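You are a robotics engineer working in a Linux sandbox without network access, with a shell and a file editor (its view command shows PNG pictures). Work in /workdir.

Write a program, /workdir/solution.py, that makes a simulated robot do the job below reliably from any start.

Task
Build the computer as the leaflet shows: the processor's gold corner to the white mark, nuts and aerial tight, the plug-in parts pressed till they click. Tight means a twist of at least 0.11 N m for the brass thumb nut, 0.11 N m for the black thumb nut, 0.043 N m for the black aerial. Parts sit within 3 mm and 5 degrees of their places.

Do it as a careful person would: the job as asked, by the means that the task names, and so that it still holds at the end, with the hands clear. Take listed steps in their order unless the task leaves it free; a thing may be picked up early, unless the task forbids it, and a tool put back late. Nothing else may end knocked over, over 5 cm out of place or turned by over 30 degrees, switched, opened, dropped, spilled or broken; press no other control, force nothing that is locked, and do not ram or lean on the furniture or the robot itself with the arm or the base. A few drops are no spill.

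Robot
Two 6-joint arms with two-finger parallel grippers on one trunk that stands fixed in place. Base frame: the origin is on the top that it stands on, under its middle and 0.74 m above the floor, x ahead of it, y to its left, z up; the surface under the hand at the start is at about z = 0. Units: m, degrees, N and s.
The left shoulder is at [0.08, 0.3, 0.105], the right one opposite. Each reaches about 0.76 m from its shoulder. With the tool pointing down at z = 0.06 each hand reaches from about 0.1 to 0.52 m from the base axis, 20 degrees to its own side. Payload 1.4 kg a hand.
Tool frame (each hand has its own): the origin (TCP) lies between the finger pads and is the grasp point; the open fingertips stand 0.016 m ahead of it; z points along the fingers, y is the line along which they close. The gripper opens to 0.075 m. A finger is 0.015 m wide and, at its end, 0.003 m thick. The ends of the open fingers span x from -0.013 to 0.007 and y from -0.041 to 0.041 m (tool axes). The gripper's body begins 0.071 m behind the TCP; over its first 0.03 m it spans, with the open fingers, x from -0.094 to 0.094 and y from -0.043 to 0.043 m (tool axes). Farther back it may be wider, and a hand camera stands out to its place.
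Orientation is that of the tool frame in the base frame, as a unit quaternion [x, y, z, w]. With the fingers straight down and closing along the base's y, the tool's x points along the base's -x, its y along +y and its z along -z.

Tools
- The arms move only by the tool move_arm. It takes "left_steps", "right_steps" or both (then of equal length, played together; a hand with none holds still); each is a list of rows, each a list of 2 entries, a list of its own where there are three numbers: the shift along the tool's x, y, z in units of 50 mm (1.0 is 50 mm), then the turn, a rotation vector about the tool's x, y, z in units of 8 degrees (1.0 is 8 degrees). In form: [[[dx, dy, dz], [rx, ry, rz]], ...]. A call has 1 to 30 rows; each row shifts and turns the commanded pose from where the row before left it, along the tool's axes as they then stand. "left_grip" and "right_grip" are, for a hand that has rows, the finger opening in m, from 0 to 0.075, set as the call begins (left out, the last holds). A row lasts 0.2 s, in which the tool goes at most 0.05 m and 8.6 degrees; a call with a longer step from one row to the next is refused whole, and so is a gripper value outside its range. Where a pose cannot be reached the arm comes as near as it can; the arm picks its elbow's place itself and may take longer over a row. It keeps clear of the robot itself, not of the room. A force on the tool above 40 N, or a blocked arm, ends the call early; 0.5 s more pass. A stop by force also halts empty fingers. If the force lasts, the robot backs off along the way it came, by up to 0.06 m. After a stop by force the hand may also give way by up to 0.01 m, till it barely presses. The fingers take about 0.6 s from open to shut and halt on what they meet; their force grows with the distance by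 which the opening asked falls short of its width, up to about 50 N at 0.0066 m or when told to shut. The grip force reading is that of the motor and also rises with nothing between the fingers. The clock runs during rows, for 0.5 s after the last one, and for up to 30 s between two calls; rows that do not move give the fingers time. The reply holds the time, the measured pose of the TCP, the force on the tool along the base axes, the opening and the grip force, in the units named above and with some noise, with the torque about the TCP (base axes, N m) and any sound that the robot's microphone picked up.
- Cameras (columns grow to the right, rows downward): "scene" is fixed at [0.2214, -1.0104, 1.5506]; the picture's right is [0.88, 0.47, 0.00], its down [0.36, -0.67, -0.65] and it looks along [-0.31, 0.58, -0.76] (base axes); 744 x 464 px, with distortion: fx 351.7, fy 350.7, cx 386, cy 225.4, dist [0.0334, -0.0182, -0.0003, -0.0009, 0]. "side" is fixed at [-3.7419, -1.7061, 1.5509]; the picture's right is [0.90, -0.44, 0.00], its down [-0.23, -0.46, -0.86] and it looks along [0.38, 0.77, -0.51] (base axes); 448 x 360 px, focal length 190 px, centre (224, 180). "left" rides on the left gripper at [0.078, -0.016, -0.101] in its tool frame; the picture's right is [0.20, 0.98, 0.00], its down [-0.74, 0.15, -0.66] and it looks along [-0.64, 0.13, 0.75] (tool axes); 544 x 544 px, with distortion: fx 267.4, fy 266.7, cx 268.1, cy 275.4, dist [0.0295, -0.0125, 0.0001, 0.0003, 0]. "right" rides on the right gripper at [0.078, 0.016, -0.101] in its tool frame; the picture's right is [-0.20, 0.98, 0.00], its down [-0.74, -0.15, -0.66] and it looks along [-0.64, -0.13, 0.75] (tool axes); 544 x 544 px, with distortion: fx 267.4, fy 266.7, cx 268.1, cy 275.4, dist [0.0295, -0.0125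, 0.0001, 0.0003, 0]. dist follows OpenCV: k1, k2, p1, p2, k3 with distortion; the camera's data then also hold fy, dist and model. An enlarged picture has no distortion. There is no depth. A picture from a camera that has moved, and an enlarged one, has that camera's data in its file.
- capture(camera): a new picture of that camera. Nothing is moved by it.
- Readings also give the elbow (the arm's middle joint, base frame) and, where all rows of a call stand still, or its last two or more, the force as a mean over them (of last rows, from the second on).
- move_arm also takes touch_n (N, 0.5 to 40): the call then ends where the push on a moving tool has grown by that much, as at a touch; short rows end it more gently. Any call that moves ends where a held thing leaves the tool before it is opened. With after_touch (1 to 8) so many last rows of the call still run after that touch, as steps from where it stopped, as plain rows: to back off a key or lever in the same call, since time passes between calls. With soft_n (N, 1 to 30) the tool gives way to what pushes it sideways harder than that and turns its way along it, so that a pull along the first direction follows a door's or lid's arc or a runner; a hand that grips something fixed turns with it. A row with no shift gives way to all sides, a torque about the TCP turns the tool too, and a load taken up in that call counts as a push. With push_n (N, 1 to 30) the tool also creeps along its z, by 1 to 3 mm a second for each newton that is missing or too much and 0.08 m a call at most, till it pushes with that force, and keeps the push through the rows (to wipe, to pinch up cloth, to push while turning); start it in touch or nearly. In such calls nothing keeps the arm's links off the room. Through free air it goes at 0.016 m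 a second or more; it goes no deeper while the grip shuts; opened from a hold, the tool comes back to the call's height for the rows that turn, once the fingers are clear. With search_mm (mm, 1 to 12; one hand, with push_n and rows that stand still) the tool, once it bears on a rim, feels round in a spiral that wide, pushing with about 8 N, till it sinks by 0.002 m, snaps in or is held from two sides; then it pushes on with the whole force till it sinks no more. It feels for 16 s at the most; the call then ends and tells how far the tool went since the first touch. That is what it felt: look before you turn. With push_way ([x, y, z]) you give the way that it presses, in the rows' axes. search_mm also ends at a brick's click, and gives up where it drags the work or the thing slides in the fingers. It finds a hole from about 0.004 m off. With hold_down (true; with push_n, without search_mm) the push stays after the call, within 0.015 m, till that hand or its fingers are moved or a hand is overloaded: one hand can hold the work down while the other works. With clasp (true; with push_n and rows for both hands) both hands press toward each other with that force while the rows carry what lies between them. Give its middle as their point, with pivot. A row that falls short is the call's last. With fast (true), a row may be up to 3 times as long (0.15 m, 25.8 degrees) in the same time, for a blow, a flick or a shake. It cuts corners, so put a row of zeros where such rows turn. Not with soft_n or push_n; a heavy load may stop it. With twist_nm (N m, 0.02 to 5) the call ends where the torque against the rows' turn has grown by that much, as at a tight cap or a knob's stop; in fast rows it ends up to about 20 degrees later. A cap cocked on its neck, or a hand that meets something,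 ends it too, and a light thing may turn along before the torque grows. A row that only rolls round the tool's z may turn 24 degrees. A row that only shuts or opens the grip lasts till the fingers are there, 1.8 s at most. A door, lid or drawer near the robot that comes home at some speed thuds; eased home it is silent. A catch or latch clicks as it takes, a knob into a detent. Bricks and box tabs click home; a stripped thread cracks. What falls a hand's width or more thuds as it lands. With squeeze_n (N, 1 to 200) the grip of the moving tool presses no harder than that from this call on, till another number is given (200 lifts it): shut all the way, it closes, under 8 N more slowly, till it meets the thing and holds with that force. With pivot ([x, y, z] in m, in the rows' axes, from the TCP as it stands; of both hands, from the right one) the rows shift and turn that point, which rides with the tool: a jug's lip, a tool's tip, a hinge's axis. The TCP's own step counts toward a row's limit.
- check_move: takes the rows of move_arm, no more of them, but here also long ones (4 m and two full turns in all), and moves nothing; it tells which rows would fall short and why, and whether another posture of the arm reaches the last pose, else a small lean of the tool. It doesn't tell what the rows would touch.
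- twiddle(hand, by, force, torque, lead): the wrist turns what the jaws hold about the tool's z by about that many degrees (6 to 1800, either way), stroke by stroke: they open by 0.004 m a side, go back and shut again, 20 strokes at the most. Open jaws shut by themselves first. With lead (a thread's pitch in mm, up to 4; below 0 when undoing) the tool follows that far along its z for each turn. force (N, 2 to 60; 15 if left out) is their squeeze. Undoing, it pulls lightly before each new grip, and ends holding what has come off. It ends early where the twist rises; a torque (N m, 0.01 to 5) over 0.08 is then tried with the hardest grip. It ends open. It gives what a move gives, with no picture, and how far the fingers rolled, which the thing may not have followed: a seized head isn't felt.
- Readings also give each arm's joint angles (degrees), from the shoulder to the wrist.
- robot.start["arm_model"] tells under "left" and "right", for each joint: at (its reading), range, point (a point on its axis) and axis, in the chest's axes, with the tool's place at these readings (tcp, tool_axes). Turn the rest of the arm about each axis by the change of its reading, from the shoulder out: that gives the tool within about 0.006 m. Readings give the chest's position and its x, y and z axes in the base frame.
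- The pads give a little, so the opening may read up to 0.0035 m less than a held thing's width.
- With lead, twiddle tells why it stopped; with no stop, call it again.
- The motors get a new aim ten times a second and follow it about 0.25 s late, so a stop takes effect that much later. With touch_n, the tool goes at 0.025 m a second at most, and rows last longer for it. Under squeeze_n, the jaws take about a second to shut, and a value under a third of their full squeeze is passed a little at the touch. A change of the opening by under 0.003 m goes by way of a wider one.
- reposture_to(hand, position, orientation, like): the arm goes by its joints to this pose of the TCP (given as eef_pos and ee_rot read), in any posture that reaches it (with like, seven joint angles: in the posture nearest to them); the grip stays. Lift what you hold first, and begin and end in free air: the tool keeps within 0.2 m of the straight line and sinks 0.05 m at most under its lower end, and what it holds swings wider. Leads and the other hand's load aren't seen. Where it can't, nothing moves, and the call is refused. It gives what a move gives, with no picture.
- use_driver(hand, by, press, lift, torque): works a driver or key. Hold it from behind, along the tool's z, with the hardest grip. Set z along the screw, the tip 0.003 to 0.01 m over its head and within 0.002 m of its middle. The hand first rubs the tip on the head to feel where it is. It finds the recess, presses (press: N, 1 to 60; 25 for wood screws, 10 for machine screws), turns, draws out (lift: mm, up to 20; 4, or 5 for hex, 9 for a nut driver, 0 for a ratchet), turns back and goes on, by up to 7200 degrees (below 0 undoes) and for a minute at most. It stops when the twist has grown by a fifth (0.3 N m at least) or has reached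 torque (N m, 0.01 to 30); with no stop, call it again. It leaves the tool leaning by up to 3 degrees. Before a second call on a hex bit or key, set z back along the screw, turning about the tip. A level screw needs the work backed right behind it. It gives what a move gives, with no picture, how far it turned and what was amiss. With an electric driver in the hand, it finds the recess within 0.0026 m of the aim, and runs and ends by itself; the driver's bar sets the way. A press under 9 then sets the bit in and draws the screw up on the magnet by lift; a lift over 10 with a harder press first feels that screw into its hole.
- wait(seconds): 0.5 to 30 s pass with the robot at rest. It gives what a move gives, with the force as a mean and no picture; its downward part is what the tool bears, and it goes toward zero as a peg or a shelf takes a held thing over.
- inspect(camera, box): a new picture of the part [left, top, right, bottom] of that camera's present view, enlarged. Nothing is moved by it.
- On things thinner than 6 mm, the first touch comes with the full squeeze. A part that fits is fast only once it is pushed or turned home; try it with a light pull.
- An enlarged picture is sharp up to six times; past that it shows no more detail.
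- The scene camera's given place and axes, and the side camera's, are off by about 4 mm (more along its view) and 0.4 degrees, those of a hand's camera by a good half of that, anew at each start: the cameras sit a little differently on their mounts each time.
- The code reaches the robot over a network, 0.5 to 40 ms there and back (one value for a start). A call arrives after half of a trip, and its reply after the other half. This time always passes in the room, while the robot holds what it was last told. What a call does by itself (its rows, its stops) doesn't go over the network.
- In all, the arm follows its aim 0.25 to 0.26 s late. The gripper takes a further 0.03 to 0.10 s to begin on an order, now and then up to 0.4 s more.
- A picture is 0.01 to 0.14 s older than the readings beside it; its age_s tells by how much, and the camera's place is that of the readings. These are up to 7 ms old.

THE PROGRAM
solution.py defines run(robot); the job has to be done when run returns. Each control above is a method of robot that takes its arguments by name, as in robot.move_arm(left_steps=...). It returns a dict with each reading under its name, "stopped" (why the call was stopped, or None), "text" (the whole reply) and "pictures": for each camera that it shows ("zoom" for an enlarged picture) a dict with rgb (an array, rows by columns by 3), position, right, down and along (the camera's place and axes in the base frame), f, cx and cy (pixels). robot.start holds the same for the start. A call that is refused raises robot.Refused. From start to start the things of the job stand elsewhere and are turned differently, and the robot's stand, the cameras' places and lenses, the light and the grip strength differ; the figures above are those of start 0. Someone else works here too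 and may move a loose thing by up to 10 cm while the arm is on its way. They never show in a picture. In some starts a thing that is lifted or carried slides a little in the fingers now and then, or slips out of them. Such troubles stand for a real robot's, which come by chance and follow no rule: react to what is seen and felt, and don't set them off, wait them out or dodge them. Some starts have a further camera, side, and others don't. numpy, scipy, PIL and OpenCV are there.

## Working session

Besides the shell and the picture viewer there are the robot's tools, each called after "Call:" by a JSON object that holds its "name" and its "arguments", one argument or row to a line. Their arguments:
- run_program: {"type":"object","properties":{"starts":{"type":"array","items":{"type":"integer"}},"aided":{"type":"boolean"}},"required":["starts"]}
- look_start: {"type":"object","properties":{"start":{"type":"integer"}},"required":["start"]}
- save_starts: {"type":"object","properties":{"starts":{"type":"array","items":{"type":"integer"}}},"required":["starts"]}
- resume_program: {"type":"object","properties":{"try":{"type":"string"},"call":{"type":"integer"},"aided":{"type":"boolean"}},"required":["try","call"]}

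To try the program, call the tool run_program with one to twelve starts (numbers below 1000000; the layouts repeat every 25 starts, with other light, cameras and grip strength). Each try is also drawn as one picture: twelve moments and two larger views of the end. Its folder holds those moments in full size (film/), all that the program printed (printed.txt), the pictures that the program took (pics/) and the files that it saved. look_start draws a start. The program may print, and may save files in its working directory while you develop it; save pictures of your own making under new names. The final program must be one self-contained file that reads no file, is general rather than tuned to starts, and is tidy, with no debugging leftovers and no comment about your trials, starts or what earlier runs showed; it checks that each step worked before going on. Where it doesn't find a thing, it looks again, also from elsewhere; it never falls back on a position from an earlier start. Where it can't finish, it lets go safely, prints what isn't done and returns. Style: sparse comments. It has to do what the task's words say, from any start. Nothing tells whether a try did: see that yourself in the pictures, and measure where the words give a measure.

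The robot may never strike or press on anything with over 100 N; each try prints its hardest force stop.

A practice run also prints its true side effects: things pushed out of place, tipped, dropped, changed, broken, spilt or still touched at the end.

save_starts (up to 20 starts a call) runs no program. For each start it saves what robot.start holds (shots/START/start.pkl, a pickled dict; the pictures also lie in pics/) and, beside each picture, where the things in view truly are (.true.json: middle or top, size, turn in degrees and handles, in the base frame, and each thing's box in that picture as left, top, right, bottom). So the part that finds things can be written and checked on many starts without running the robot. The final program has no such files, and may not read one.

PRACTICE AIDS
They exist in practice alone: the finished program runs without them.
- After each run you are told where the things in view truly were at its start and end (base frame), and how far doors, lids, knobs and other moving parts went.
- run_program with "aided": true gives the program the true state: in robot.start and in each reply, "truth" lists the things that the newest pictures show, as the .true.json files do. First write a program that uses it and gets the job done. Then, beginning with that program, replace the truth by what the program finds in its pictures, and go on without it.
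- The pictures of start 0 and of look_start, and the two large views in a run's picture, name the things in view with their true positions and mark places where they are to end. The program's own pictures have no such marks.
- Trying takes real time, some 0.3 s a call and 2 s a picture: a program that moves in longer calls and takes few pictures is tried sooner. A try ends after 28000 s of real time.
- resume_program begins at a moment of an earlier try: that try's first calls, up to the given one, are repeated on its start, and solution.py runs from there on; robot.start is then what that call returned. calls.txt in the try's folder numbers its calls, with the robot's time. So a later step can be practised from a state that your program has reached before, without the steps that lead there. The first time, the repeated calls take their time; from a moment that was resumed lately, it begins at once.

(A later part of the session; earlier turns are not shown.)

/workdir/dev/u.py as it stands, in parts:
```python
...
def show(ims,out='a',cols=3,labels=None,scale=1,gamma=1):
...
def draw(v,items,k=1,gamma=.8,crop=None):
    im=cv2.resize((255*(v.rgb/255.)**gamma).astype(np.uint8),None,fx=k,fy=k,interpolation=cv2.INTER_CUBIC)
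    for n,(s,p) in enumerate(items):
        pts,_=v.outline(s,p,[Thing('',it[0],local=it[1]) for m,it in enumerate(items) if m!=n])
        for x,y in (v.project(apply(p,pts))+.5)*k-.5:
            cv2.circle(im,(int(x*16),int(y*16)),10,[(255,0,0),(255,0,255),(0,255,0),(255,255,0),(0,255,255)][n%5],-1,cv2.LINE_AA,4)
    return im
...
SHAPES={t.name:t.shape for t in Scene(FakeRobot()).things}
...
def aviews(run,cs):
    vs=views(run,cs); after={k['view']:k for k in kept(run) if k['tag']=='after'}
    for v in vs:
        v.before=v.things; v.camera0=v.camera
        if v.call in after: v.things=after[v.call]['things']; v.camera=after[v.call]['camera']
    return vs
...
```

Call:
{"name": "run_program", "arguments": {
  "starts": [124,125,126,127,128,129,131,133,135,136,138,140],
  "aided": true
}}

```text
start 124: the program ran to its end; ended at 1588 s after 1183 calls; force stops 0; side effects: none; picture: runs/037_start124/film.png
truly, at the start (base frame, m): main board middle [0.411, 0.268, 0.05], turned -91.0 degrees; processor middle [0.365, 0.459, 0.018], turned 29.0 degrees; heat sink middle [0.174, 0.243, 0.02], turned -18.0 degrees; power supply middle [0.179, -0.211, 0.023], turned -20.0 degrees; memory stick middle [0.424, -0.213, 0.025], turned -85.0 degrees; disk drive middle [0.499, -0.31, 0.058], turned -85.0 degrees; black thumb nut middle [0.307, -0.366, 0.008], turned -102.0 degrees; memory stick middle [0.427, -0.249, 0.025], turned -85.0 degrees; disk drive middle [0.457, -0.314, 0.058], turned -85.0 degrees; network card middle [0.409, -0.317, 0.039], turned -85.0 degrees; orange boot stick middle [0.367, -0.296, 0.034], turned -85.0 degrees; black aerial middle [0.372, -0.346, 0.058], turned -85.0 degrees; parts stand middle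 [0.43, -0.278, 0.013], turned -85.0 degrees; pink block middle [0.365, 0.459, 0.008], turned -61.0 degrees; computer frame middle [0.35, 0.0, 0.016], turned -90.0 degrees; leaflet middle [0.659, 0.117, 0.133], turned -92.0 degrees
truly, at the end (base frame, m): main board middle [0.351, 0.055, 0.046], turned -90.0 degrees; heat sink middle [0.351, 0.084, 0.048], turned 90.0 degrees; power supply middle [0.393, -0.098, 0.032], turned -90.0 degrees; brass thumb nut middle [0.427, -0.022, 0.027], turned -114.0 degrees; black thumb nut middle [0.308, 0.083, 0.068], turned -73.0 degrees; disk drive middle [0.27, -0.098, 0.059], turned -90.0 degrees; brass thumb nut middle [0.273, 0.132, 0.027], turned -60.0 degrees; black thumb nut middle [0.394, 0.083, 0.068], turned -132.0 degrees; disk drive middle [0.308, -0.098, 0.059], turned -90.0 degrees; cooling fan middle [0.351, 0.084, 0.069], turned 180.0 degrees; orange boot stick middle [0.423, 0.085, 0.069], turned -89.0 degrees; black aerial middle [0.423, 0.053, 0.098], turned -11.0 degrees; pink block middle [0.365, 0.459, 0.008], turned -61.0 degrees; board rest middle [0.411, 0.268, 0.011], turned -91.0 degrees; parts stand middle [0.427, -0.278, 0.013], turned -85.0 degrees
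The computer is built.

start 125: the program ran to its end; ended at 1802 s after 1411 calls; force stops 0; side effects: none; picture: runs/037_start125/film.png
truly, at the start (base frame, m): main board middle [0.425, 0.275, 0.05], turned -89.0 degrees; processor middle [0.291, 0.465, 0.018], turned -21.0 degrees; heat sink middle [0.16, 0.122, 0.02], turned -23.0 degrees; memory stick middle [0.404, -0.196, 0.025], turned -93.0 degrees; disk drive middle [0.464, -0.304, 0.058], turned -93.0 degrees; black thumb nut middle [0.268, -0.382, 0.008], turned -112.0 degrees; memory stick middle [0.402, -0.232, 0.025], turned -93.0 degrees; disk drive middle [0.422, -0.301, 0.058], turned -93.0 degrees; network card middle [0.374, -0.298, 0.039], turned -93.0 degrees; orange boot stick middle [0.336, -0.27, 0.034], turned -93.0 degrees; black aerial middle [0.333, -0.32, 0.058], turned -93.0 degrees; board rest middle [0.425, 0.275, 0.011], turned -89.0 degrees; parts stand middle [0.4, -0.262, 0.013], turned -93.0 degrees; pink block middle [0.291, 0.465, 0.008], turned -111.0 degrees; computer frame middle [0.35, 0.0, 0.016], turned -90.0 degrees; masking tape middle [0.66, 0.5, 0.013], turned -90.0 degrees
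truly, at the end (base frame, m): main board middle [0.351, 0.056, 0.046], turned -90.0 degrees; heat sink middle [0.352, 0.084, 0.048], turned 89.0 degrees; power supply middle [0.393, -0.098, 0.032], turned -90.0 degrees; brass thumb nut middle [0.273, 0.132, 0.027], turned -55.0 degrees; black thumb nut middle [0.308, 0.084, 0.068], turned 148.0 degrees; disk drive middle [0.27, -0.098, 0.059], turned -90.0 degrees; brass thumb nut middle [0.427, -0.022, 0.027], turned 166.0 degrees; black thumb nut middle [0.394, 0.084, 0.068], turned 157.0 degrees; disk drive middle [0.308, -0.098, 0.059], turned -90.0 degrees; cooling fan middle [0.352, 0.084, 0.069], turned 179.0 degrees; orange boot stick middle [0.423, 0.085, 0.07], turned -89.0 degrees; black aerial middle [0.423, 0.054, 0.098], turned -40.0 degrees; parts stand middle [0.4, -0.263, 0.013], turned -93.0 degrees; board rest middle [0.425, 0.275, 0.011], turned -89.0 degrees
The computer is built.

start 126: the program ran to its end; ended at 1532 s after 1071 calls; force stops 0; side effects: none; picture: runs/037_start126/film.png
truly, at the start (base frame, m): main board middle [0.415, 0.258, 0.05], turned -88.0 degrees; processor middle [0.356, 0.468, 0.018], turned 26.0 degrees; heat sink middle [0.13, 0.171, 0.02], turned -34.0 degrees; power supply middle [0.16, -0.19, 0.023], turned -22.0 degrees; memory stick middle [0.417, -0.219, 0.025], turned -85.0 degrees; disk drive middle [0.491, -0.317, 0.058], turned -85.0 degrees; black thumb nut middle [0.289, -0.416, 0.008], turned -112.0 degrees; memory stick middle [0.42, -0.255, 0.025], turned -85.0 degrees; disk drive middle [0.45, -0.32, 0.058], turned -85.0 degrees; network card middle [0.402, -0.324, 0.039], turned -85.0 degrees; orange boot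 stick middle [0.36, -0.302, 0.034], turned -85.0 degrees; black aerial middle [0.364, -0.352, 0.058], turned -85.0 degrees; parts stand middle [0.422, -0.285, 0.013], turned -85.0 degrees; pink block middle [0.356, 0.468, 0.008], turned -64.0 degrees; computer frame middle [0.35, 0.0, 0.016], turned -90.0 degrees; leaflet middle [0.655, 0.088, 0.133], turned -89.0 degrees
truly, at the end (base frame, m): main board middle [0.35, 0.054, 0.046], turned -90.0 degrees; heat sink middle [0.351, 0.083, 0.048], turned -90.0 degrees; power supply middle [0.391, -0.098, 0.032], turned -90.0 degrees; brass thumb nut middle [0.273, 0.132, 0.027], turned -29.0 degrees; black thumb nut middle [0.307, 0.082, 0.068], turned 17.0 degrees; disk drive middle [0.27, -0.098, 0.059], turned -90.0 degrees; brass thumb nut middle [0.427, -0.022, 0.027], turned 33.0 degrees; black thumb nut middle [0.393, 0.082, 0.068], turned -164.0 degrees; cooling fan middle [0.351, 0.083, 0.069], turned 0.0 degrees; network card middle [0.268, 0.061, 0.051], turned -90.0 degrees; orange boot stick middle [0.422, 0.085, 0.069], turned -89.0 degrees; black aerial middle [0.422, 0.052, 0.098], turned 20.0 degrees; pink block middle [0.356, 0.468, 0.008], turned -64.0 degrees; parts stand middle [0.42, -0.285, 0.013], turned -85.0 degrees; board rest middle [0.415, 0.258, 0.011], turned -88.0 degrees
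The computer is built.

start 127: the program ran to its end; ended at 1627 s after 1112 calls; force stops 0; side effects: none; picture: runs/037_start127/film.png
truly, at the start (base frame, m): main board middle [0.393, 0.286, 0.05], turned -93.0 degrees; processor middle [0.443, 0.437, 0.018], turned 5.0 degrees; heat sink middle [0.227, 0.233, 0.02], turned -15.0 degrees; black thumb nut middle [0.275, -0.351, 0.008], turned -74.0 degrees; memory stick middle [0.418, -0.238, 0.025], turned -94.0 degrees; disk drive middle [0.478, -0.346, 0.058], turned -94.0 degrees; brass thumb nut middle [0.325, -0.46, 0.008], turned -90.0 degrees; black thumb nut middle [0.373, -0.434, 0.008], turned -84.0 degrees; memory stick middle [0.416, -0.274, 0.025], turned -94.0 degrees; disk drive middle [0.436, -0.343, 0.058], turned -94.0 degrees; network card middle [0.388, -0.339, 0.039], turned -94.0 degrees; orange boot stick middle [0.35, -0.311, 0.034], turned -94.0 degrees; black aerial middle [0.347, -0.361, 0.058], turned -94.0 degrees; parts stand middle [0.414, -0.303, 0.013], turned -94.0 degrees; pink block middle [0.443, 0.437, 0.008], turned -85.0 degrees; computer frame middle [0.35, 0.0, 0.016], turned -90.0 degrees
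truly, at the end (base frame, m): main board middle [0.349, 0.055, 0.046], turned -90.0 degrees; heat sink middle [0.349, 0.083, 0.048], turned 90.0 degrees; power supply middle [0.392, -0.099, 0.032], turned -90.0 degrees; brass thumb nut middle [0.427, -0.022, 0.027], turned -88.0 degrees; black thumb nut middle [0.306, 0.083, 0.068], turned -2.0 degrees; disk drive middle [0.27, -0.098, 0.059], turned -89.0 degrees; brass thumb nut middle [0.273, 0.132, 0.027], turned -47.0 degrees; black thumb nut middle [0.392, 0.083, 0.068], turned -144.0 degrees; disk drive middle [0.308, -0.098, 0.059], turned -90.0 degrees; cooling fan middle [0.349, 0.083, 0.069], turned -90.0 degrees; network card middle [0.266, 0.062, 0.051], turned -90.0 degrees; orange boot stick middle [0.421, 0.084, 0.069], turned -89.0 degrees; black aerial middle [0.421, 0.053, 0.098], turned 19.0 degrees; board rest middle [0.393, 0.286, 0.011], turned -93.0 degrees; parts stand middle [0.412, -0.304, 0.013], turned -94.0 degrees; pink block middle [0.443, 0.436, 0.008], turned -85.0 degrees
The computer is built.

start 128: the program ran to its end; ended at 1632 s after 1202 calls; force stops 0; side effects: none; picture: runs/037_start128/film.png
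truly, at the start (base frame, m): main board middle [0.428, 0.267, 0.05], turned -85.0 degrees; processor middle [0.385, 0.468, 0.018], turned -3.0 degrees; power supply middle [0.243, -0.234, 0.023], turned 8.0 degrees; memory stick middle [0.409, -0.223, 0.025], turned -83.0 degrees; disk drive middle [0.488, -0.318, 0.058], turned -83.0 degrees; black thumb nut middle [0.288, -0.437, 0.008], turned -74.0 degrees; memory stick middle [0.414, -0.259, 0.025], turned -83.0 degrees; disk drive middle [0.446, -0.323, 0.058], turned -83.0 degrees; cooling fan middle [0.305, 0.411, 0.008], turned -74.0 degrees; network card middle [0.399, -0.328, 0.039], turned -83.0 degrees; orange boot stick middle [0.356, -0.309, 0.034], turned -83.0 degrees; black aerial middle [0.362, -0.358, 0.058], turned -83.0 degrees; board rest middle [0.428, 0.267, 0.011], turned -85.0 degrees; parts stand middle [0.418, -0.288, 0.013], turned -83.0 degrees; pink block middle [0.385, 0.468, 0.008], turned -93.0 degrees; computer frame middle [0.35, 0.0, 0.016], turned -90.0 degrees
truly, at the end (base frame, m): main board middle [0.349, 0.055, 0.046], turned -90.0 degrees; heat sink middle [0.35, 0.084, 0.048], turned 89.0 degrees; power supply middle [0.392, -0.098, 0.032], turned -90.0 degrees; brass thumb nut middle [0.427, -0.022, 0.027], turned 139.0 degrees; black thumb nut middle [0.306, 0.084, 0.068], turned -53.0 degrees; disk drive middle [0.27, -0.098, 0.059], turned -90.0 degrees; brass thumb nut middle [0.273, 0.132, 0.027], turned 68.0 degrees; black thumb nut middle [0.392, 0.083, 0.068], turned -123.0 degrees; disk drive middle [0.308, -0.098, 0.059], turned -90.0 degrees; cooling fan middle [0.35, 0.084, 0.069], turned -90.0 degrees; network card middle [0.267, 0.063, 0.051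], turned -90.0 degrees; orange boot stick middle [0.421, 0.085, 0.069], turned -89.0 degrees; black aerial middle [0.421, 0.053, 0.098], turned -40.0 degrees; pink block middle [0.385, 0.468, 0.008], turned -93.0 degrees; parts stand middle [0.414, -0.288, 0.013], turned -83.0 degrees; board rest middle [0.428, 0.267, 0.011], turned -85.0 degrees
The computer is built.

start 129: the program ran to its end; ended at 1621 s after 1155 calls; force stops 0; side effects: none; picture: runs/037_start129/film.png
truly, at the start (base frame, m): main board middle [0.393, 0.271, 0.05], turned -90.0 degrees; processor middle [0.36, 0.431, 0.018], turned 35.0 degrees; heat sink middle [0.197, 0.247, 0.02], turned 28.0 degrees; power supply middle [0.159, -0.134, 0.023], turned -29.0 degrees; black thumb nut middle [0.291, -0.352, 0.008], turned -86.0 degrees; memory stick middle [0.422, -0.216, 0.025], turned -93.0 degrees; disk drive middle [0.483, -0.323, 0.058], turned -93.0 degrees; black thumb nut middle [0.387, -0.445, 0.008], turned -111.0 degrees; memory stick middle [0.42, -0.252, 0.025], turned -93.0 degrees; disk drive middle [0.441, -0.321, 0.058], turned -93.0 degrees; cooling fan middle [0.228, 0.379, 0.008], turned -84.0 degrees; network card middle [0.393, -0.317, 0.039], turned -93.0 degrees; orange boot stick middle [0.354, -0.29, 0.034], turned -93.0 degrees; black aerial middle [0.352, -0.34, 0.058], turned -93.0 degrees; board rest middle [0.393, 0.271, 0.011], turned -90.0 degrees; parts stand middle [0.419, -0.282, 0.013], turned -93.0 degrees
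truly, at the end (base frame, m): main board middle [0.35, 0.055, 0.046], turned -90.0 degrees; heat sink middle [0.351, 0.084, 0.048], turned 89.0 degrees; power supply middle [0.392, -0.098, 0.032], turned -90.0 degrees; brass thumb nut middle [0.427, -0.022, 0.027], turned -154.0 degrees; black thumb nut middle [0.307, 0.083, 0.068], turned -29.0 degrees; brass thumb nut middle [0.273, 0.132, 0.027], turned -138.0 degrees; black thumb nut middle [0.393, 0.083, 0.068], turned -100.0 degrees; cooling fan middle [0.351, 0.084, 0.069], turned 180.0 degrees; network card middle [0.267, 0.063, 0.051], turned -90.0 degrees; orange boot stick middle [0.422, 0.085, 0.069], turned -90.0 degrees; black aerial middle [0.422, 0.053, 0.098], turned -56.0 degrees; pink block middle [0.36, 0.431, 0.008], turned -55.0 degrees; board rest middle [0.393, 0.271, 0.011], turned -90.0 degrees; parts stand middle [0.415, -0.282, 0.013], turned -93.0 degrees
The computer is built.

start 131: the program ran to its end; ended at 1744 s after 1242 calls; force stops 0; side effects: none; picture: runs/037_start131/film.png
truly, at the start (base frame, m): main board middle [0.403, 0.266, 0.05], turned -95.0 degrees; processor middle [0.451, 0.421, 0.018], turned -32.0 degrees; heat sink middle [0.201, 0.226, 0.02], turned 22.0 degrees; power supply middle [0.154, -0.232, 0.023], turned -9.0 degrees; memory stick middle [0.409, -0.212, 0.025], turned -85.0 degrees; disk drive middle [0.484, -0.309, 0.058], turned -85.0 degrees; memory stick middle [0.412, -0.248, 0.025], turned -85.0 degrees; disk drive middle [0.443, -0.313, 0.058], turned -85.0 degrees; cooling fan middle [0.182, 0.363, 0.008], turned -99.0 degrees; network card middle [0.395, -0.317, 0.039], turned -85.0 degrees; orange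 boot stick middle [0.353, -0.296, 0.034], turned -85.0 degrees; black aerial middle [0.357, -0.345, 0.058], turned -85.0 degrees; board rest middle [0.403, 0.266, 0.011], turned -95.0 degrees; parts stand middle [0.415, -0.278, 0.013], turned -85.0 degrees; pink block middle [0.451, 0.421, 0.008], turned -122.0 degrees; leaflet middle [0.648, 0.104, 0.133], turned -94.0 degrees
truly, at the end (base frame, m): main board middle [0.35, 0.054, 0.046], turned -90.0 degrees; heat sink middle [0.351, 0.083, 0.048], turned 90.0 degrees; power supply middle [0.392, -0.099, 0.032], turned -90.0 degrees; brass thumb nut middle [0.272, 0.132, 0.027], turned -128.0 degrees; black thumb nut middle [0.307, 0.082, 0.068], turned -42.0 degrees; disk drive middle [0.27, -0.098, 0.059], turned -90.0 degrees; brass thumb nut middle [0.427, -0.022, 0.027], turned -131.0 degrees; black thumb nut middle [0.393, 0.083, 0.068], turned -169.0 degrees; memory stick middle [0.354, -0.001, 0.037], turned -90.0 degrees; disk drive middle [0.308, -0.098, 0.059], turned -89.0 degrees; cooling fan middle [0.351, 0.083, 0.069], turned 180.0 degrees; network card middle [0.268, 0.061, 0.051], turned -90.0 degrees; orange boot stick middle [0.422, 0.085, 0.069], turned -90.0 degrees; black aerial middle [0.422, 0.053, 0.098], turned -11.0 degrees; pink block middle [0.451, 0.421, 0.008], turned -122.0 degrees; parts stand middle [0.414, -0.278, 0.013], turned -85.0 degrees
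Trying again, as there is nothing on the stud.
The computer is built.

start 133: the program ran to its end; ended at 1718 s after 1215 calls; force stops 0; side effects: none; picture: runs/037_start133/film.png
truly, at the start (base frame, m): main board middle [0.426, 0.277, 0.05], turned -88.0 degrees; processor middle [0.312, 0.466, 0.018], turned -25.0 degrees; memory stick middle [0.41, -0.239, 0.025], turned -94.0 degrees; disk drive middle [0.469, -0.348, 0.058], turned -94.0 degrees; black thumb nut middle [0.344, -0.441, 0.008], turned -125.0 degrees; memory stick middle [0.408, -0.275, 0.025], turned -94.0 degrees; disk drive middle [0.427, -0.345, 0.058], turned -94.0 degrees; cooling fan middle [0.203, 0.393, 0.008], turned -69.0 degrees; network card middle [0.38, -0.341, 0.039], turned -94.0 degrees; orange boot stick middle [0.341, -0.313, 0.034], turned -94.0 degrees; black aerial middle [0.338, -0.363, 0.058], turned -94.0 degrees; parts stand middle [0.406, -0.305, 0.013], turned -94.0 degrees; board rest middle [0.426, 0.277, 0.011], turned -88.0 degrees; pink block middle [0.312, 0.466, 0.008], turned -115.0 degrees; computer frame middle [0.35, 0.0, 0.016], turned -90.0 degrees; leaflet middle [0.636, -0.08, 0.133], turned -89.0 degrees
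truly, at the end (base frame, m): main board middle [0.35, 0.055, 0.046], turned -90.0 degrees; heat sink middle [0.351, 0.084, 0.048], turned -90.0 degrees; power supply middle [0.391, -0.098, 0.032], turned -90.0 degrees; brass thumb nut middle [0.427, -0.022, 0.027], turned -165.0 degrees; black thumb nut middle [0.307, 0.083, 0.068], turned -41.0 degrees; disk drive middle [0.27, -0.098, 0.059], turned -90.0 degrees; brass thumb nut middle [0.273, 0.132, 0.027], turned 48.0 degrees; black thumb nut middle [0.393, 0.084, 0.068], turned 176.0 degrees; disk drive middle [0.308, -0.098, 0.059], turned -90.0 degrees; cooling fan middle [0.351, 0.084, 0.069], turned 0.0 degrees; orange boot stick middle [0.422, 0.086, 0.069], turned -90.0 degrees; black aerial middle [0.422, 0.054, 0.098], turned 4.0 degrees; parts stand middle [0.403, -0.305, 0.013], turned -94.0 degrees; board rest middle [0.426, 0.277, 0.011], turned -88.0 degrees
The computer is built.

start 135: the program ran to its end; ended at 1697 s after 1190 calls; force stops 0; side effects: none; picture: runs/037_start135/film.png
truly, at the start (base frame, m): main board middle [0.416, 0.265, 0.05], turned -82.0 degrees; processor middle [0.386, 0.453, 0.018], turned 4.0 degrees; heat sink middle [0.168, 0.205, 0.02], turned 35.0 degrees; power supply middle [0.185, -0.174, 0.023], turned 1.0 degrees; brass thumb nut middle [0.2, -0.293, 0.008], turned -106.0 degrees; black thumb nut middle [0.273, -0.276, 0.008], turned -112.0 degrees; memory stick middle [0.411, -0.258, 0.025], turned -93.0 degrees; disk drive middle [0.471, -0.365, 0.058], turned -93.0 degrees; brass thumb nut middle [0.187, -0.358, 0.008], turned -66.0 degrees; black thumb nut middle [0.28, -0.376, 0.008], turned -100.0 degrees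; memory stick middle [0.409, -0.294, 0.025], turned -93.0 degrees; disk drive middle [0.43, -0.363, 0.058], turned -93.0 degrees; cooling fan middle [0.208, 0.383, 0.008], turned -79.0 degrees; network card middle [0.382, -0.36, 0.039], turned -93.0 degrees; orange boot stick middle [0.343, -0.333, 0.034], turned -93.0 degrees; black aerial middle [0.34, -0.383, 0.058], turned -93.0 degrees
truly, at the end (base frame, m): main board middle [0.35, 0.055, 0.046], turned -90.0 degrees; heat sink middle [0.349, 0.084, 0.048], turned 89.0 degrees; power supply middle [0.392, -0.098, 0.032], turned -90.0 degrees; brass thumb nut middle [0.272, 0.131, 0.027], turned 11.0 degrees; black thumb nut middle [0.307, 0.083, 0.068], turned -96.0 degrees; memory stick middle [0.354, 0.025, 0.037], turned -90.0 degrees; disk drive middle [0.27, -0.099, 0.059], turned -90.0 degrees; brass thumb nut middle [0.427, -0.022, 0.027], turned -121.0 degrees; black thumb nut middle [0.393, 0.084, 0.068], turned -51.0 degrees; memory stick middle [0.354, 0.0, 0.037], turned -90.0 degrees; disk drive middle [0.308, -0.098, 0.059], turned -89.0 degrees; cooling fan middle [0.349, 0.084, 0.069], turned -180.0 degrees; orange boot stick middle [0.422, 0.086, 0.069], turned -90.0 degrees; black aerial middle [0.422, 0.054, 0.098], turned -40.0 degrees; pink block middle [0.386, 0.453, 0.008], turned -86.0 degrees; parts stand middle [0.406, -0.323, 0.013], turned -93.0 degrees
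The computer is built.

start 136: the program ran to its end; ended at 1727 s after 1202 calls; force stops 0; side effects: none; picture: runs/037_start136/film.png
truly, at the start (base frame, m): main board middle [0.416, 0.272, 0.05], turned -102.0 degrees; processor middle [0.351, 0.459, 0.018], turned 25.0 degrees; heat sink middle [0.145, 0.198, 0.02], turned 4.0 degrees; power supply middle [0.268, -0.234, 0.023], turned 19.0 degrees; memory stick middle [0.42, -0.187, 0.025], turned -91.0 degrees; disk drive middle [0.485, -0.292, 0.058], turned -91.0 degrees; memory stick middle [0.42, -0.223, 0.025], turned -91.0 degrees; disk drive middle [0.443, -0.291, 0.058], turned -91.0 degrees; cooling fan middle [0.251, 0.36, 0.008], turned -87.0 degrees; network card middle [0.396, -0.29, 0.039], turned -91.0 degrees; orange boot stick middle [0.356, -0.264, 0.034], turned -91.0 degrees; black aerial middle [0.355, -0.314, 0.058], turned -91.0 degrees; board rest middle [0.416, 0.272, 0.011], turned -102.0 degrees; parts stand middle [0.42, -0.253, 0.013], turned -91.0 degrees; pink block middle [0.351, 0.459, 0.008], turned -65.0 degrees; computer frame middle [0.35, 0.0, 0.016], turned -90.0 degrees
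truly, at the end (base frame, m): main board middle [0.349, 0.054, 0.046], turned -90.0 degrees; heat sink middle [0.35, 0.083, 0.048], turned -91.0 degrees; power supply middle [0.391, -0.098, 0.032], turned -90.0 degrees; brass thumb nut middle [0.427, -0.022, 0.027], turned -123.0 degrees; black thumb nut middle [0.306, 0.082, 0.068], turned -12.0 degrees; disk drive middle [0.27, -0.098, 0.059], turned -90.0 degrees; brass thumb nut middle [0.272, 0.132, 0.027], turned -144.0 degrees; black thumb nut middle [0.392, 0.083, 0.068], turned -166.0 degrees; disk drive middle [0.308, -0.098, 0.059], turned -90.0 degrees; cooling fan middle [0.35, 0.083, 0.069], turned -90.0 degrees; network card middle [0.266, 0.061, 0.051], turned -90.0 degrees; orange boot stick middle [0.42, 0.085, 0.07], turned -89.0 degrees; black aerial middle [0.421, 0.053, 0.098], turned -55.0 degrees; pink block middle [0.351, 0.459, 0.008], turned -65.0 degrees; board rest middle [0.416, 0.272, 0.011], turned -102.0 degrees; parts stand middle [0.417, -0.253, 0.013], turned -91.0 degrees
Trying again, as the heat sink slipped out of the fingers.
The computer is built.

start 138: the program ran to its end; ended at 1555 s after 1104 calls; force stops 0; side effects: none; picture: runs/037_start138/film.png
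truly, at the start (base frame, m): main board middle [0.424, 0.255, 0.05], turned -92.0 degrees; processor middle [0.375, 0.437, 0.018], turned -9.0 degrees; heat sink middle [0.152, 0.133, 0.02], turned 2.0 degrees; memory stick middle [0.397, -0.236, 0.025], turned -73.0 degrees; disk drive middle [0.49, -0.317, 0.058], turned -73.0 degrees; black thumb nut middle [0.374, -0.449, 0.008], turned -61.0 degrees; memory stick middle [0.407, -0.271, 0.025], turned -73.0 degrees; disk drive middle [0.45, -0.329, 0.058], turned -73.0 degrees; cooling fan middle [0.283, 0.269, 0.008], turned -94.0 degrees; network card middle [0.404, -0.342, 0.039], turned -73.0 degrees; orange boot stick middle [0.358, -0.33, 0.034], turned -73.0 degrees; black aerial middle [0.373, -0.378, 0.058], turned -73.0 degrees; parts stand middle [0.416, -0.3, 0.013], turned -73.0 degrees; board rest middle [0.424, 0.255, 0.011], turned -92.0 degrees; pink block middle [0.375, 0.437, 0.008], turned -99.0 degrees; computer frame middle [0.35, 0.0, 0.016], turned -90.0 degrees
truly, at the end (base frame, m): main board middle [0.351, 0.055, 0.046], turned -90.0 degrees; heat sink middle [0.351, 0.083, 0.048], turned 89.0 degrees; power supply middle [0.392, -0.099, 0.032], turned -90.0 degrees; brass thumb nut middle [0.427, -0.022, 0.027], turned 106.0 degrees; black thumb nut middle [0.308, 0.083, 0.068], turned -106.0 degrees; disk drive middle [0.27, -0.098, 0.059], turned -90.0 degrees; brass thumb nut middle [0.273, 0.132, 0.027], turned 8.0 degrees; black thumb nut middle [0.394, 0.083, 0.068], turned -90.0 degrees; disk drive middle [0.308, -0.098, 0.059], turned -90.0 degrees; cooling fan middle [0.351, 0.083, 0.069], turned -90.0 degrees; network card middle [0.268, 0.062, 0.051], turned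 -90.0 degrees; orange boot stick middle [0.423, 0.085, 0.069], turned -90.0 degrees; black aerial middle [0.423, 0.053, 0.098], turned 34.0 degrees; pink block middle [0.375, 0.437, 0.008], turned -99.0 degrees; parts stand middle [0.413, -0.299, 0.013], turned -73.0 degrees; board rest middle [0.424, 0.254, 0.011], turned -92.0 degrees
The computer is built.

start 140: the program ran to its end; ended at 1830 s after 1334 calls; force stops 0; side effects: none; picture: runs/037_start140/film.png
truly, at the start (base frame, m): main board middle [0.426, 0.278, 0.05], turned -98.0 degrees; processor middle [0.419, 0.46, 0.018], turned 10.0 degrees; heat sink middle [0.221, 0.226, 0.02], turned 31.0 degrees; power supply middle [0.153, -0.156, 0.023], turned 5.0 degrees; memory stick middle [0.42, -0.24, 0.025], turned -98.0 degrees; disk drive middle [0.47, -0.353, 0.058], turned -98.0 degrees; memory stick middle [0.414, -0.276, 0.025], turned -98.0 degrees; disk drive middle [0.428, -0.347, 0.058], turned -98.0 degrees; cooling fan middle [0.257, 0.371, 0.008], turned -64.0 degrees; network card middle [0.381, -0.339, 0.039], turned -98.0 degrees; orange boot stick middle [0.345, -0.308, 0.034], turned -98.0 degrees; black aerial middle [0.338, -0.358, 0.058], turned -98.0 degrees; board rest middle [0.426, 0.278, 0.011], turned -98.0 degrees; parts stand middle [0.41, -0.306, 0.013], turned -98.0 degrees; pink block middle [0.419, 0.46, 0.008], turned -80.0 degrees; computer frame middle [0.35, 0.0, 0.016], turned -90.0 degrees
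truly, at the end (base frame, m): main board middle [0.35, 0.054, 0.046], turned -90.0 degrees; heat sink middle [0.351, 0.083, 0.048], turned 89.0 degrees; power supply middle [0.391, -0.099, 0.032], turned -90.0 degrees; brass thumb nut middle [0.273, 0.132, 0.027], turned -130.0 degrees; black thumb nut middle [0.393, 0.082, 0.068], turned -177.0 degrees; disk drive middle [0.27, -0.098, 0.059], turned -89.0 degrees; brass thumb nut middle [0.427, -0.022, 0.027], turned 109.0 degrees; black thumb nut middle [0.307, 0.082, 0.068], turned 12.0 degrees; disk drive middle [0.308, -0.098, 0.059], turned -89.0 degrees; cooling fan middle [0.351, 0.083, 0.069], turned -90.0 degrees; network card middle [0.268, 0.061, 0.051], turned -90.0 degrees; orange boot stick middle [0.422, 0.084, 0.069], turned -89.0 degrees; black aerial middle [0.422, 0.052, 0.098], turned -56.0 degrees; pink block middle [0.419, 0.46, 0.008], turned -80.0 degrees; parts stand middle [0.409, -0.306, 0.013], turned -98.0 degrees; board rest middle [0.426, 0.278, 0.011], turned -98.0 degrees
Trying again, as there is nothing on the stud.
The computer is built.
```

```bash
cd /workdir; rm -rf src_bak_0810; cp -r src src_bak_0900; dev/sm '037_*' | cut -c1-200; for n in 131 140; do grep -n -B28 "RETRY" runs/037_start$n/log.txt | cut -c1-140 | cut -d: -f2- | sed 's/^[0-9]*-//' ; awk '/=====/{s=$0} /RETRY/{print s}' runs/037_start$n/log.txt; done
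```

```text
037_start124 ['end', '1587.7'] braA:<60> braB:<57> farbla:<79> neabla:<95> farbla:<87> aer:<-1>
037_start125 ['end', '1801.5'] braA:<50> braB:<52> farbla:<78> neabla:<101> farbla:<114> aer:<0>
037_start126 ['end', '1531.9'] braA:<59> braB:<56> farbla:<84> neabla:<103> farbla:<91> aer:<0>
037_start127 ['end', '1626.8'] braA:<51> braB:<58> farbla:<72> neabla:<100> farbla:<86> aer:<0>
037_start128 ['end', '1632.0'] braA:<58> braB:<49> farbla:<70> neabla:<100> farbla:<86> aer:<0>
037_start129 ['end', '1621.0'] braA:<50> braB:<60> heasin:SSf farbla:<67> neabla:<94> farbla:<89> aer:<0>
037_start131 ['end', '1743.9'] braA:m<52> braB:mR<58> farbla:<78> neabla:<114> farbla:<93> aer:<0>
037_start133 ['end', '1718.2'] braA:<59> braB:<56> heasin:mf farbla:<73> neabla:<95> farbla:<97> aer:<0>
037_start135 ['end', '1697.2'] braA:<53> braB:<56> farbla:<71> neabla:<92> farbla:<88> aer:<0>
037_start136 ['end', '1727.2'] braA:<56> braB:<60> heasin:Rf! farbla:<80> neabla:<97> farbla:<92> boo:S aer:<-1>
037_start138 ['end', '1554.6'] braA:<52> braB:<58> farbla:<85> neabla:<96> farbla:<98> aer:<0>
037_start140 ['end', '1829.5'] braA:m3<57> braB:R<65> farbla:<69> neabla:<99> farbla:<87> aer:<0>
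[390]   stroke 109.3 (-0.22 0.54 1.13) 20.2 (-7.1 -5 -1.9) 0.0
[391]   stroke -109.66 (1.84 0.72 0.52) 30.0 (2.6 1.5 0.1) 0.02
[392]   stroke 109.53 (-2.64 -0.79 1.4) 19.5 (-1 0.4 -0.8) -0.05
[393]   stroke -109.54 (-1.89 -1.89 0.51) 29.6 (2.2 2.1 -0.3) 0.05
[394]   stroke 109.68 (-1.82 0.2 2.84) 18.9 (-5.2 -2 0.2) -0.02
[395]   stroke -109.7 (-1.7 0.83 0.56) 29.8 (-6.2 -4.6 -2.1) 0.02
[396]   stroke 109.8 (-0.42 0.76 2.48) 20.2 (-2 -1.6 -0.7) -0.08
[397]   stroke -109.78 (1.13 0.2 0.25) 30.0 (2.6 2.4 0) 0.02
[398]   stroke 109.3 (-2.07 -0.38 1.02) 19.5 (6.3 4.7 -0.6) -0.01
[399]   stroke -109.3 (-0.46 0.93 1.05) 29.4 (10 6.9 1.3) 0.04
[400]   stroke 109.44 (-1.37 0.03 2.14) 19.1 (2.7 2.5 1.1) -0.08
[401]   stroke -109.17 (0.56 -0.72 -1.3) 30.0 (3.1 1.2 0) -0.01
[402]   stroke 109.19 (-2.7 -0.4 2.91) 19.9 (-3.3 -1.8 -2.3) -0.02
[403]   stroke -109.2 (-0.37 -0.6 0.37) 30.0 (-0.4 -1.1 -1.4) 0.03
[404]   stroke 108.94 (-1.78 -0.5 1.05) 18.9 (-10.5 -5.2 -2.5) -0.04
[405]   stroke -109.29 (0.64 0.21 -0.8) 30.0 (2.5 2 -0.8) 0.02
[406]   stroke 109.76 (-2.2 -0.41 0.95) 18.9 (-2 -1.8 0.1) -0.0
[407]   stroke -109.69 (-0.01 -0.22 0.17) 29.8 (-1.2 -1.9 -1.3) -0.0
[408]   stroke 109.45 (-1.8 -0.49 1.15) 20.2 (-2.1 -1 0.3) -0.06
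[409]   stroke -109.32 (0.24 -0.12 -0.58) 30.0 (-6.4 -5.6 -2) 0.05
[410]   stroke 109.55 (-1.58 0.2 0.67) 18.9 (2.3 1.3 0.4) -0.03
[411]   stroke -109.53 (-0.51 1.01 0.65) 29.8 (0.3 -0.8 -1.3) -0.01
[412]   stroke 109.54 (-0.65 0.23 2.84) 19.9 (8.1 6.6 0) -0.03
[413]   stroke -109.67 (-0.46 1.12 -0.29) 30.0 (-3.7 -2.9 -1.4) 0.04
[414]   stroke 109.55 (-0.74 0.31 0.72) 20.2 (-2 -0.8 -0.2) -0.06
[415]   stroke -109.39 (0.25 -1.63 -0.54) 30.0 (3.5 1.6 0.4) 0.02
[416] TRUE 2259 (427 -22 27) yaw -99.0 tilt 0 (20 35) 
[422] tighten (0.03 0.05) (0.03 -0.01 0 0.01) 0.0
[422] RETRY there is nothing on the stud 
[250] ===== brass nut B 369.3
[438]   stroke 119.25 (-1.76 -0.71 -0.25) 20.1 (-2.9 -1.3 0.4) -0.08
[439]   stroke -119.25 (1.01 0.66 -0.63) 30.0 (0.3 0.6 -0.2) 0.0
[440]   stroke 119.39 (-2.09 -0.4 0.35) 18.9 (-9.3 -7.9 -0.2) -0.02
[441]   stroke -119.63 (-0.39 -0.43 0.38) 30.0 (3.9 2.5 1) -0.01
[442]   stroke 119.52 (-2.1 -0.52 1.08) 20.1 (-2.4 -1.7 0.5) -0.02
[443]   stroke -119.06 (0.67 0.14 -0.78) 30.3 (2.9 2 0.1) 0.0
[444]   stroke 118.92 (-2.21 1.12 0.1) 18.9 (9.3 6.3 3) -0.09
[445]   stroke -118.94 (0.25 0.11 1.18) 30.0 (1.9 1.4 0.1) -0.01
[446]   stroke 119.05 (-1.7 0.06 1.47) 20.1 (-6 -5 0.1) -0.06
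[447]   stroke -119.24 (0.84 -1.07 0.05) 30.0 (2.5 4.4 -1.1) 0.06
[448]   stroke 119.27 (-2.88 0.55 0.16) 18.9 (5.5 3.1 5.3) -0.08
[449]   stroke -119.42 (-1 -0.01 -1.5) 30.0 (3 1.7 0.7) 0.0
[450]   stroke 119.17 (-2.05 0.27 0.6) 20.1 (-9.4 -9.2 -0.4) -0.09
[451]   stroke -119.27 (-0.44 0.33 0.53) 30.0 (2.9 2.2 0.9) 0.0
[452]   stroke 119.75 (-3.04 -0.97 0.91) 18.9 (-2.9 -3.2 0.5) -0.05
[453]   stroke -119.5 (0.02 0.21 -0.12) 30.0 (2.7 1 -0.6) 0.02
[454]   stroke 118.53 (1.48 1.34 2.11) 19.2 (-2.1 -1.7 0.1) -0.15
[455]   stroke -118.66 (0.03 0.05 -0.46) 30.3 (1.7 0.9 -0.2) 0.02
[456] TRUE 2345 (427 -22 27) yaw 148.0 tilt 0 (20 35) 
[463] tighten (0.02 0.02) (0.14 0.18 0.12 -0.08 0.1) 18.3
 the held thing left the tool; the commanded pose is now the measured one 
[465]   stroke 74.3 (-13.67 -15.72 1.89) 0.0 (2.3 2 1.2) -0.01
[466]   stroke -98.55 (-0.05 0.32 0.2) 30.0 (2.2 1.7 -0.5) 0.01
[467]   stroke 119.45 (7.39 5 1.17) 18.6 (-1.5 -1.5 -0.2) -0.09
[468]   stroke -119.44 (-1.15 0.8 0.06) 29.4 (-5.6 -7.3 -2.5) -0.07
[469] TRUE 2539 (427 -22 27) yaw 137.0 tilt 0 (20 35) 
 the held thing left the tool; the commanded pose is now the measured one 
[481] tighten (0.04 0.04) (0.25 0.3 0.23 0.3 0.33 0.33 0.24 -0.03 -0.03) 0.0
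[481] RETRY there is nothing on the stud 
[311] ===== brass nut B 431.6
```

View /workdir/runs/037_start131/film.png

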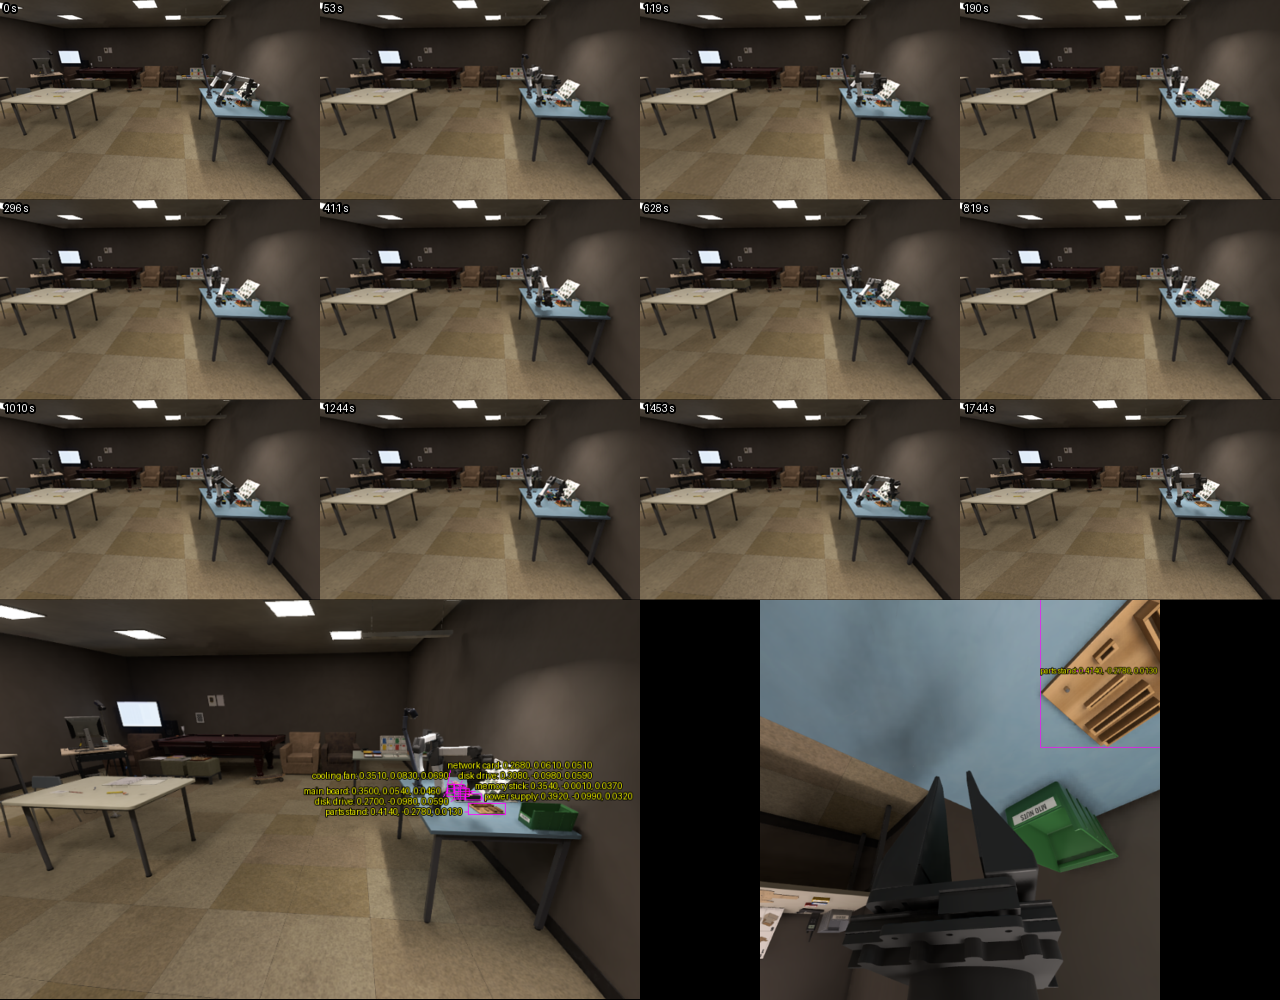

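```bash
cd /workdir && W=150 dev/lg 037_start131 "brass nut B" | grep -v -E "stroke|press" | head -30;  W=150 dev/lg 037_start140 "brass nut A" | grep -v -E "stroke|press" | head -48; ./py <<'E'
from u import *
ims=[]
for r,c in (('037_start131',416),('037_start140',456),('037_start140',469)):
    v=aviews(r,[c])[0]; P=min([p for n,p,h in v.things if n=='brass nut'],key=lambda p:np.linalg.norm(p[:2,3]-[.427,-.022]))
    ims.append(draw(v,[(SHAPES['brass nut'],P)]))
show(ims,cols=3,scale=.8)
E
```

```text
[250] ===== brass nut B 369.3
[250] arcs [(137, 27), (127, 27), (117, 27), (117, 37), (117, 37)]
[261] choose brass nut (2.3 6.7 6.4 1.8) (0 22 14.5 0 22 0) (-41 -3 141 63 77 33) (169.9 -490.62 0 0 0 -165) 606 5
[265] spot brass nut 0.93 0.85 (-1.1 0.17 1.28 -0.01 0.02 0.05)
[271] shut 18.5 (0.48 -0.72 0.8 0.05 0.38 0.05)
[278] held 0.78 (-1.83 0.04 -1.29 0 0.04 -0.01) 0.85 (-1.92 0.03 -1.21 0.02 1.04 0.01) 
[292] choose brass nut (0.4 1.7) (0 0 14.5 0 -8 0) (-59 -3 130 46 89 3) 25 2
[296] spot brass nut 0.96 0.8 (0.66 -0.51 0.66 -0.02 0.04 0)
[302] shut 19.5 (-1.14 -0.34 0.46 -0.2 0.15 0.07)
[309] base 0.75 0.75 (-0.37 -0.69 1.56 -0.04 -0.02 0.36)
[309] held 0.84 (-0.09 0.01 -0.12 -0.01 0.06 0.01) 0.84 (0.33 0.13 -0.74 -0.08 0.69 0.01) 
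[313] base 0.75 0.75 (-0.65 0.71 0.23 0.06 0.02 -0.17)
[313] held 0.85 (-0.09 0.02 -0.13 -0.01 0.05 0.02) 0.85 (0.36 0.14 -0.8 -0.1 0.66 0.02) 
[313] TRUE  (427 -25 48) yaw -75.0 tilt 0 (40 56) 
[345] MISSED (0, 0)
[350] base 0.74 0.74 (0.12 -0.37 0.07 0.04 0.02 -0.04)
[350] held 0.89 (-0.09 0.01 -0.14 -0.01 0.04 0.01) 0.88 (0.34 0.13 -0.79 -0.09 0.56 0.02) 
[350] TRUE  (428 -23 42) yaw -75.0 tilt 0 (34 49) 
[372] TRUE  (427 -22 31) yaw -74.0 tilt 0 (24 39) 
[416] TRUE 2259 (427 -22 27) yaw -99.0 tilt 0 (20 35) 
[422] tighten (0.03 0.05) (0.03 -0.01 0 0.01) 0.0
[422] RETRY there is nothing on the stud 
[425] arcs [(137, 27), (127, 27), (117, 27), (117, 37), (117, 37)]
[429] base 0.73 0.73 (-1.3 0.49 1.26 0.18 -0.07 0.09)
[442] TRUE 179 (427 -22 27) yaw -100.0 tilt 0 (20 35) 
[453] tighten (0.07 0.04) (0.15 0.21 0.19 0.23 0.31 0.29 0.34 0.39 0.41) 19.5
[458] base 0.75 0.75 (0.28 -0.34 0.24 -0.12 0.06 0.12)
[458] check brass nut 0.8 (-0.81 1.19 -0.71 -0.18 -0.12 0)
[458] TRUE  (427 -22 27) yaw -132.0 tilt 0 (20 35) 
[458] ===== processor 683.4
[115] ===== brass nut A 159.0
[115] arcs [(153, -17), (153, -17), (153, -17), (143, -17), (143, -17)]
[119] choose brass nut (0.4 1.5) (0 0 14.5 0 -8 0) (11 -14 138 42 85 -32) 25 2
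[123] spot brass nut 0.84 0.68 (0.37 1.76 0.81 -0.01 0.02 -0.08)
[129] shut 19.5 (0.2 0.37 0.28 0.07 0.41 0.13)
[135] base 0.79 0.79 (1.84 -0.08 2.06 -0.08 0.14 0.25)
[135] held 0.86 (0 -0.08 -0.04 -0.01 0.11 0.02) 0.9 (0.61 0.11 -0.98 -0.06 1.4 0.01) 
[139] base 0.78 0.78 (-0.14 0.15 0.45 -0.01 -0.01 -0.13)
[139] held 0.87 (0 -0.09 -0.06 -0.01 0.11 0.02) 0.91 (0.76 0.1 -1.18 -0.06 1.46 0.01) 
[139] TRUE  (273 129 44) yaw -77.0 tilt 1 (36 51) 
[169] MISSED (0, 0)
[174] base 0.79 0.79 (0.48 0.39 0.58 0.06 0.03 -0.03)
[174] held 0.92 (0.04 -0.09 -0.1 -0.01 0.04 0.01) 0.94 (0.74 0.08 -1.13 -0.12 0.78 0.02) 
[174] TRUE  (274 129 41) yaw -76.0 tilt 1 (33 49) 
[208] MISSED (0, 0)
[213] base 0.79 0.79 (0.52 -0.76 -0.19 0.04 -0.06 0.04)
[213] held 0.93 (0.04 -0.08 -0.1 -0.01 0.02 0.01) 0.95 (0.68 0.08 -1.04 -0.13 0.59 0.02) 
[213] TRUE  (274 130 46) yaw -75.0 tilt 0 (38 53) 
[247] MISSED (np.float64(1.2), np.float64(0.0))
[252] base 0.78 0.78 (0.56 -0.57 -0.31 -0.13 0 0.12)
[252] held 0.89 (0.06 -0.08 -0.1 -0.01 0 0.01) 0.88 (0.78 0.09 -1.17 -0.12 0.55 0.01) 
[252] TRUE  (275 130 45) yaw -75.0 tilt 0 (38 53) 
[265] TRUE  (273 132 31) yaw -74.0 tilt 0 (24 39) 
[295] TRUE 2314 (273 132 27) yaw -108.0 tilt 0 (20 35) 
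[306] tighten (0 0.04) (0.15 0.12 0.14 0.22 0.25 0.27 0.32 0.38 0.42) 18.3
[311] base 0.83 0.83 (-1.52 0.53 -0.25 0.13 -0.23 -0.02)
[311] check brass nut 0.75 (-0.9 0.84 -0.05 0.11 0.02 0)
[311] TRUE  (273 132 27) yaw -131.0 tilt 0 (20 35) 
[311] ===== brass nut B 431.6
[311] arcs [(147, 27), (137, 27), (137, 27), (127, 37), (127, 37)]
[331] choose brass nut (2.7 7.2 6.4 1.2) (0 0 14.5 0 38 0) (-51 10 138 62 84 9) (145.4 -534.82 0 0 0 35) 702 11
[335] spot brass nut 0.89 0.84 (0.36 -1.06 1.79 -0.01 0.01 0)
[341] shut 19.5 (-0.66 -0.33 1.04 0.13 0.02 -0.06)
[348] held 0.98 (-0.18 0 -0.27 0 0 0.02) 0.99 (0.3 0.1 -0.85 -0.02 1.49 -0.01) 
[362] choose brass nut (0.4 1.2) (0 0 14.5 0 -8 0) (-77 0 126 39 89 -5) 25 2
[366] spot brass nut 0.96 0.85 (1.92 2.44 0.78 0.02 0.02 0)
[372] shut 18.6 (0.42 0.44 1.57 0.22 0.08 0.02)
[379] base 0.77 0.77 (1.29 0.27 2.36 -0.08 -0.23 0.26)
[379] held 0.95 (0.23 -0.02 0.03 -0.01 0.01 0.01) 0.96 (0.83 0.12 -0.85 -0.1 0.45 0.01) 
[383] base 0.76 0.76 (0.58 -0.26 -0.17 0.07 0.14 0.15)
[383] held 0.95 (0.23 -0.01 0.03 -0.01 0 0.01) 0.96 (0.89 0.14 -0.92 -0.1 0.48 0.01) 
[383] TRUE  (428 -25 46) yaw 174.0 tilt 1 (38 53) 
[414] TRUE  (427 -22 31) yaw 174.0 tilt 0 (24 39) 
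[456] TRUE 2345 (427 -22 27) yaw 148.0 tilt 0 (20 35) 
[463] tighten (0.02 0.02) (0.14 0.18 0.12 -0.08 0.1) 18.3
[464] >> move_arm 675.7 stopped in row 8 (right hand): the held thing left the tool; the commanded pose is now the measured one 
[469] TRUE 2539 (427 -22 27) yaw 137.0 tilt 0 (20 35) 
[480] >> move_arm 698.2 stopped in row 3 (right hand): the held thing left the tool; the commanded pose is now the measured one 
```

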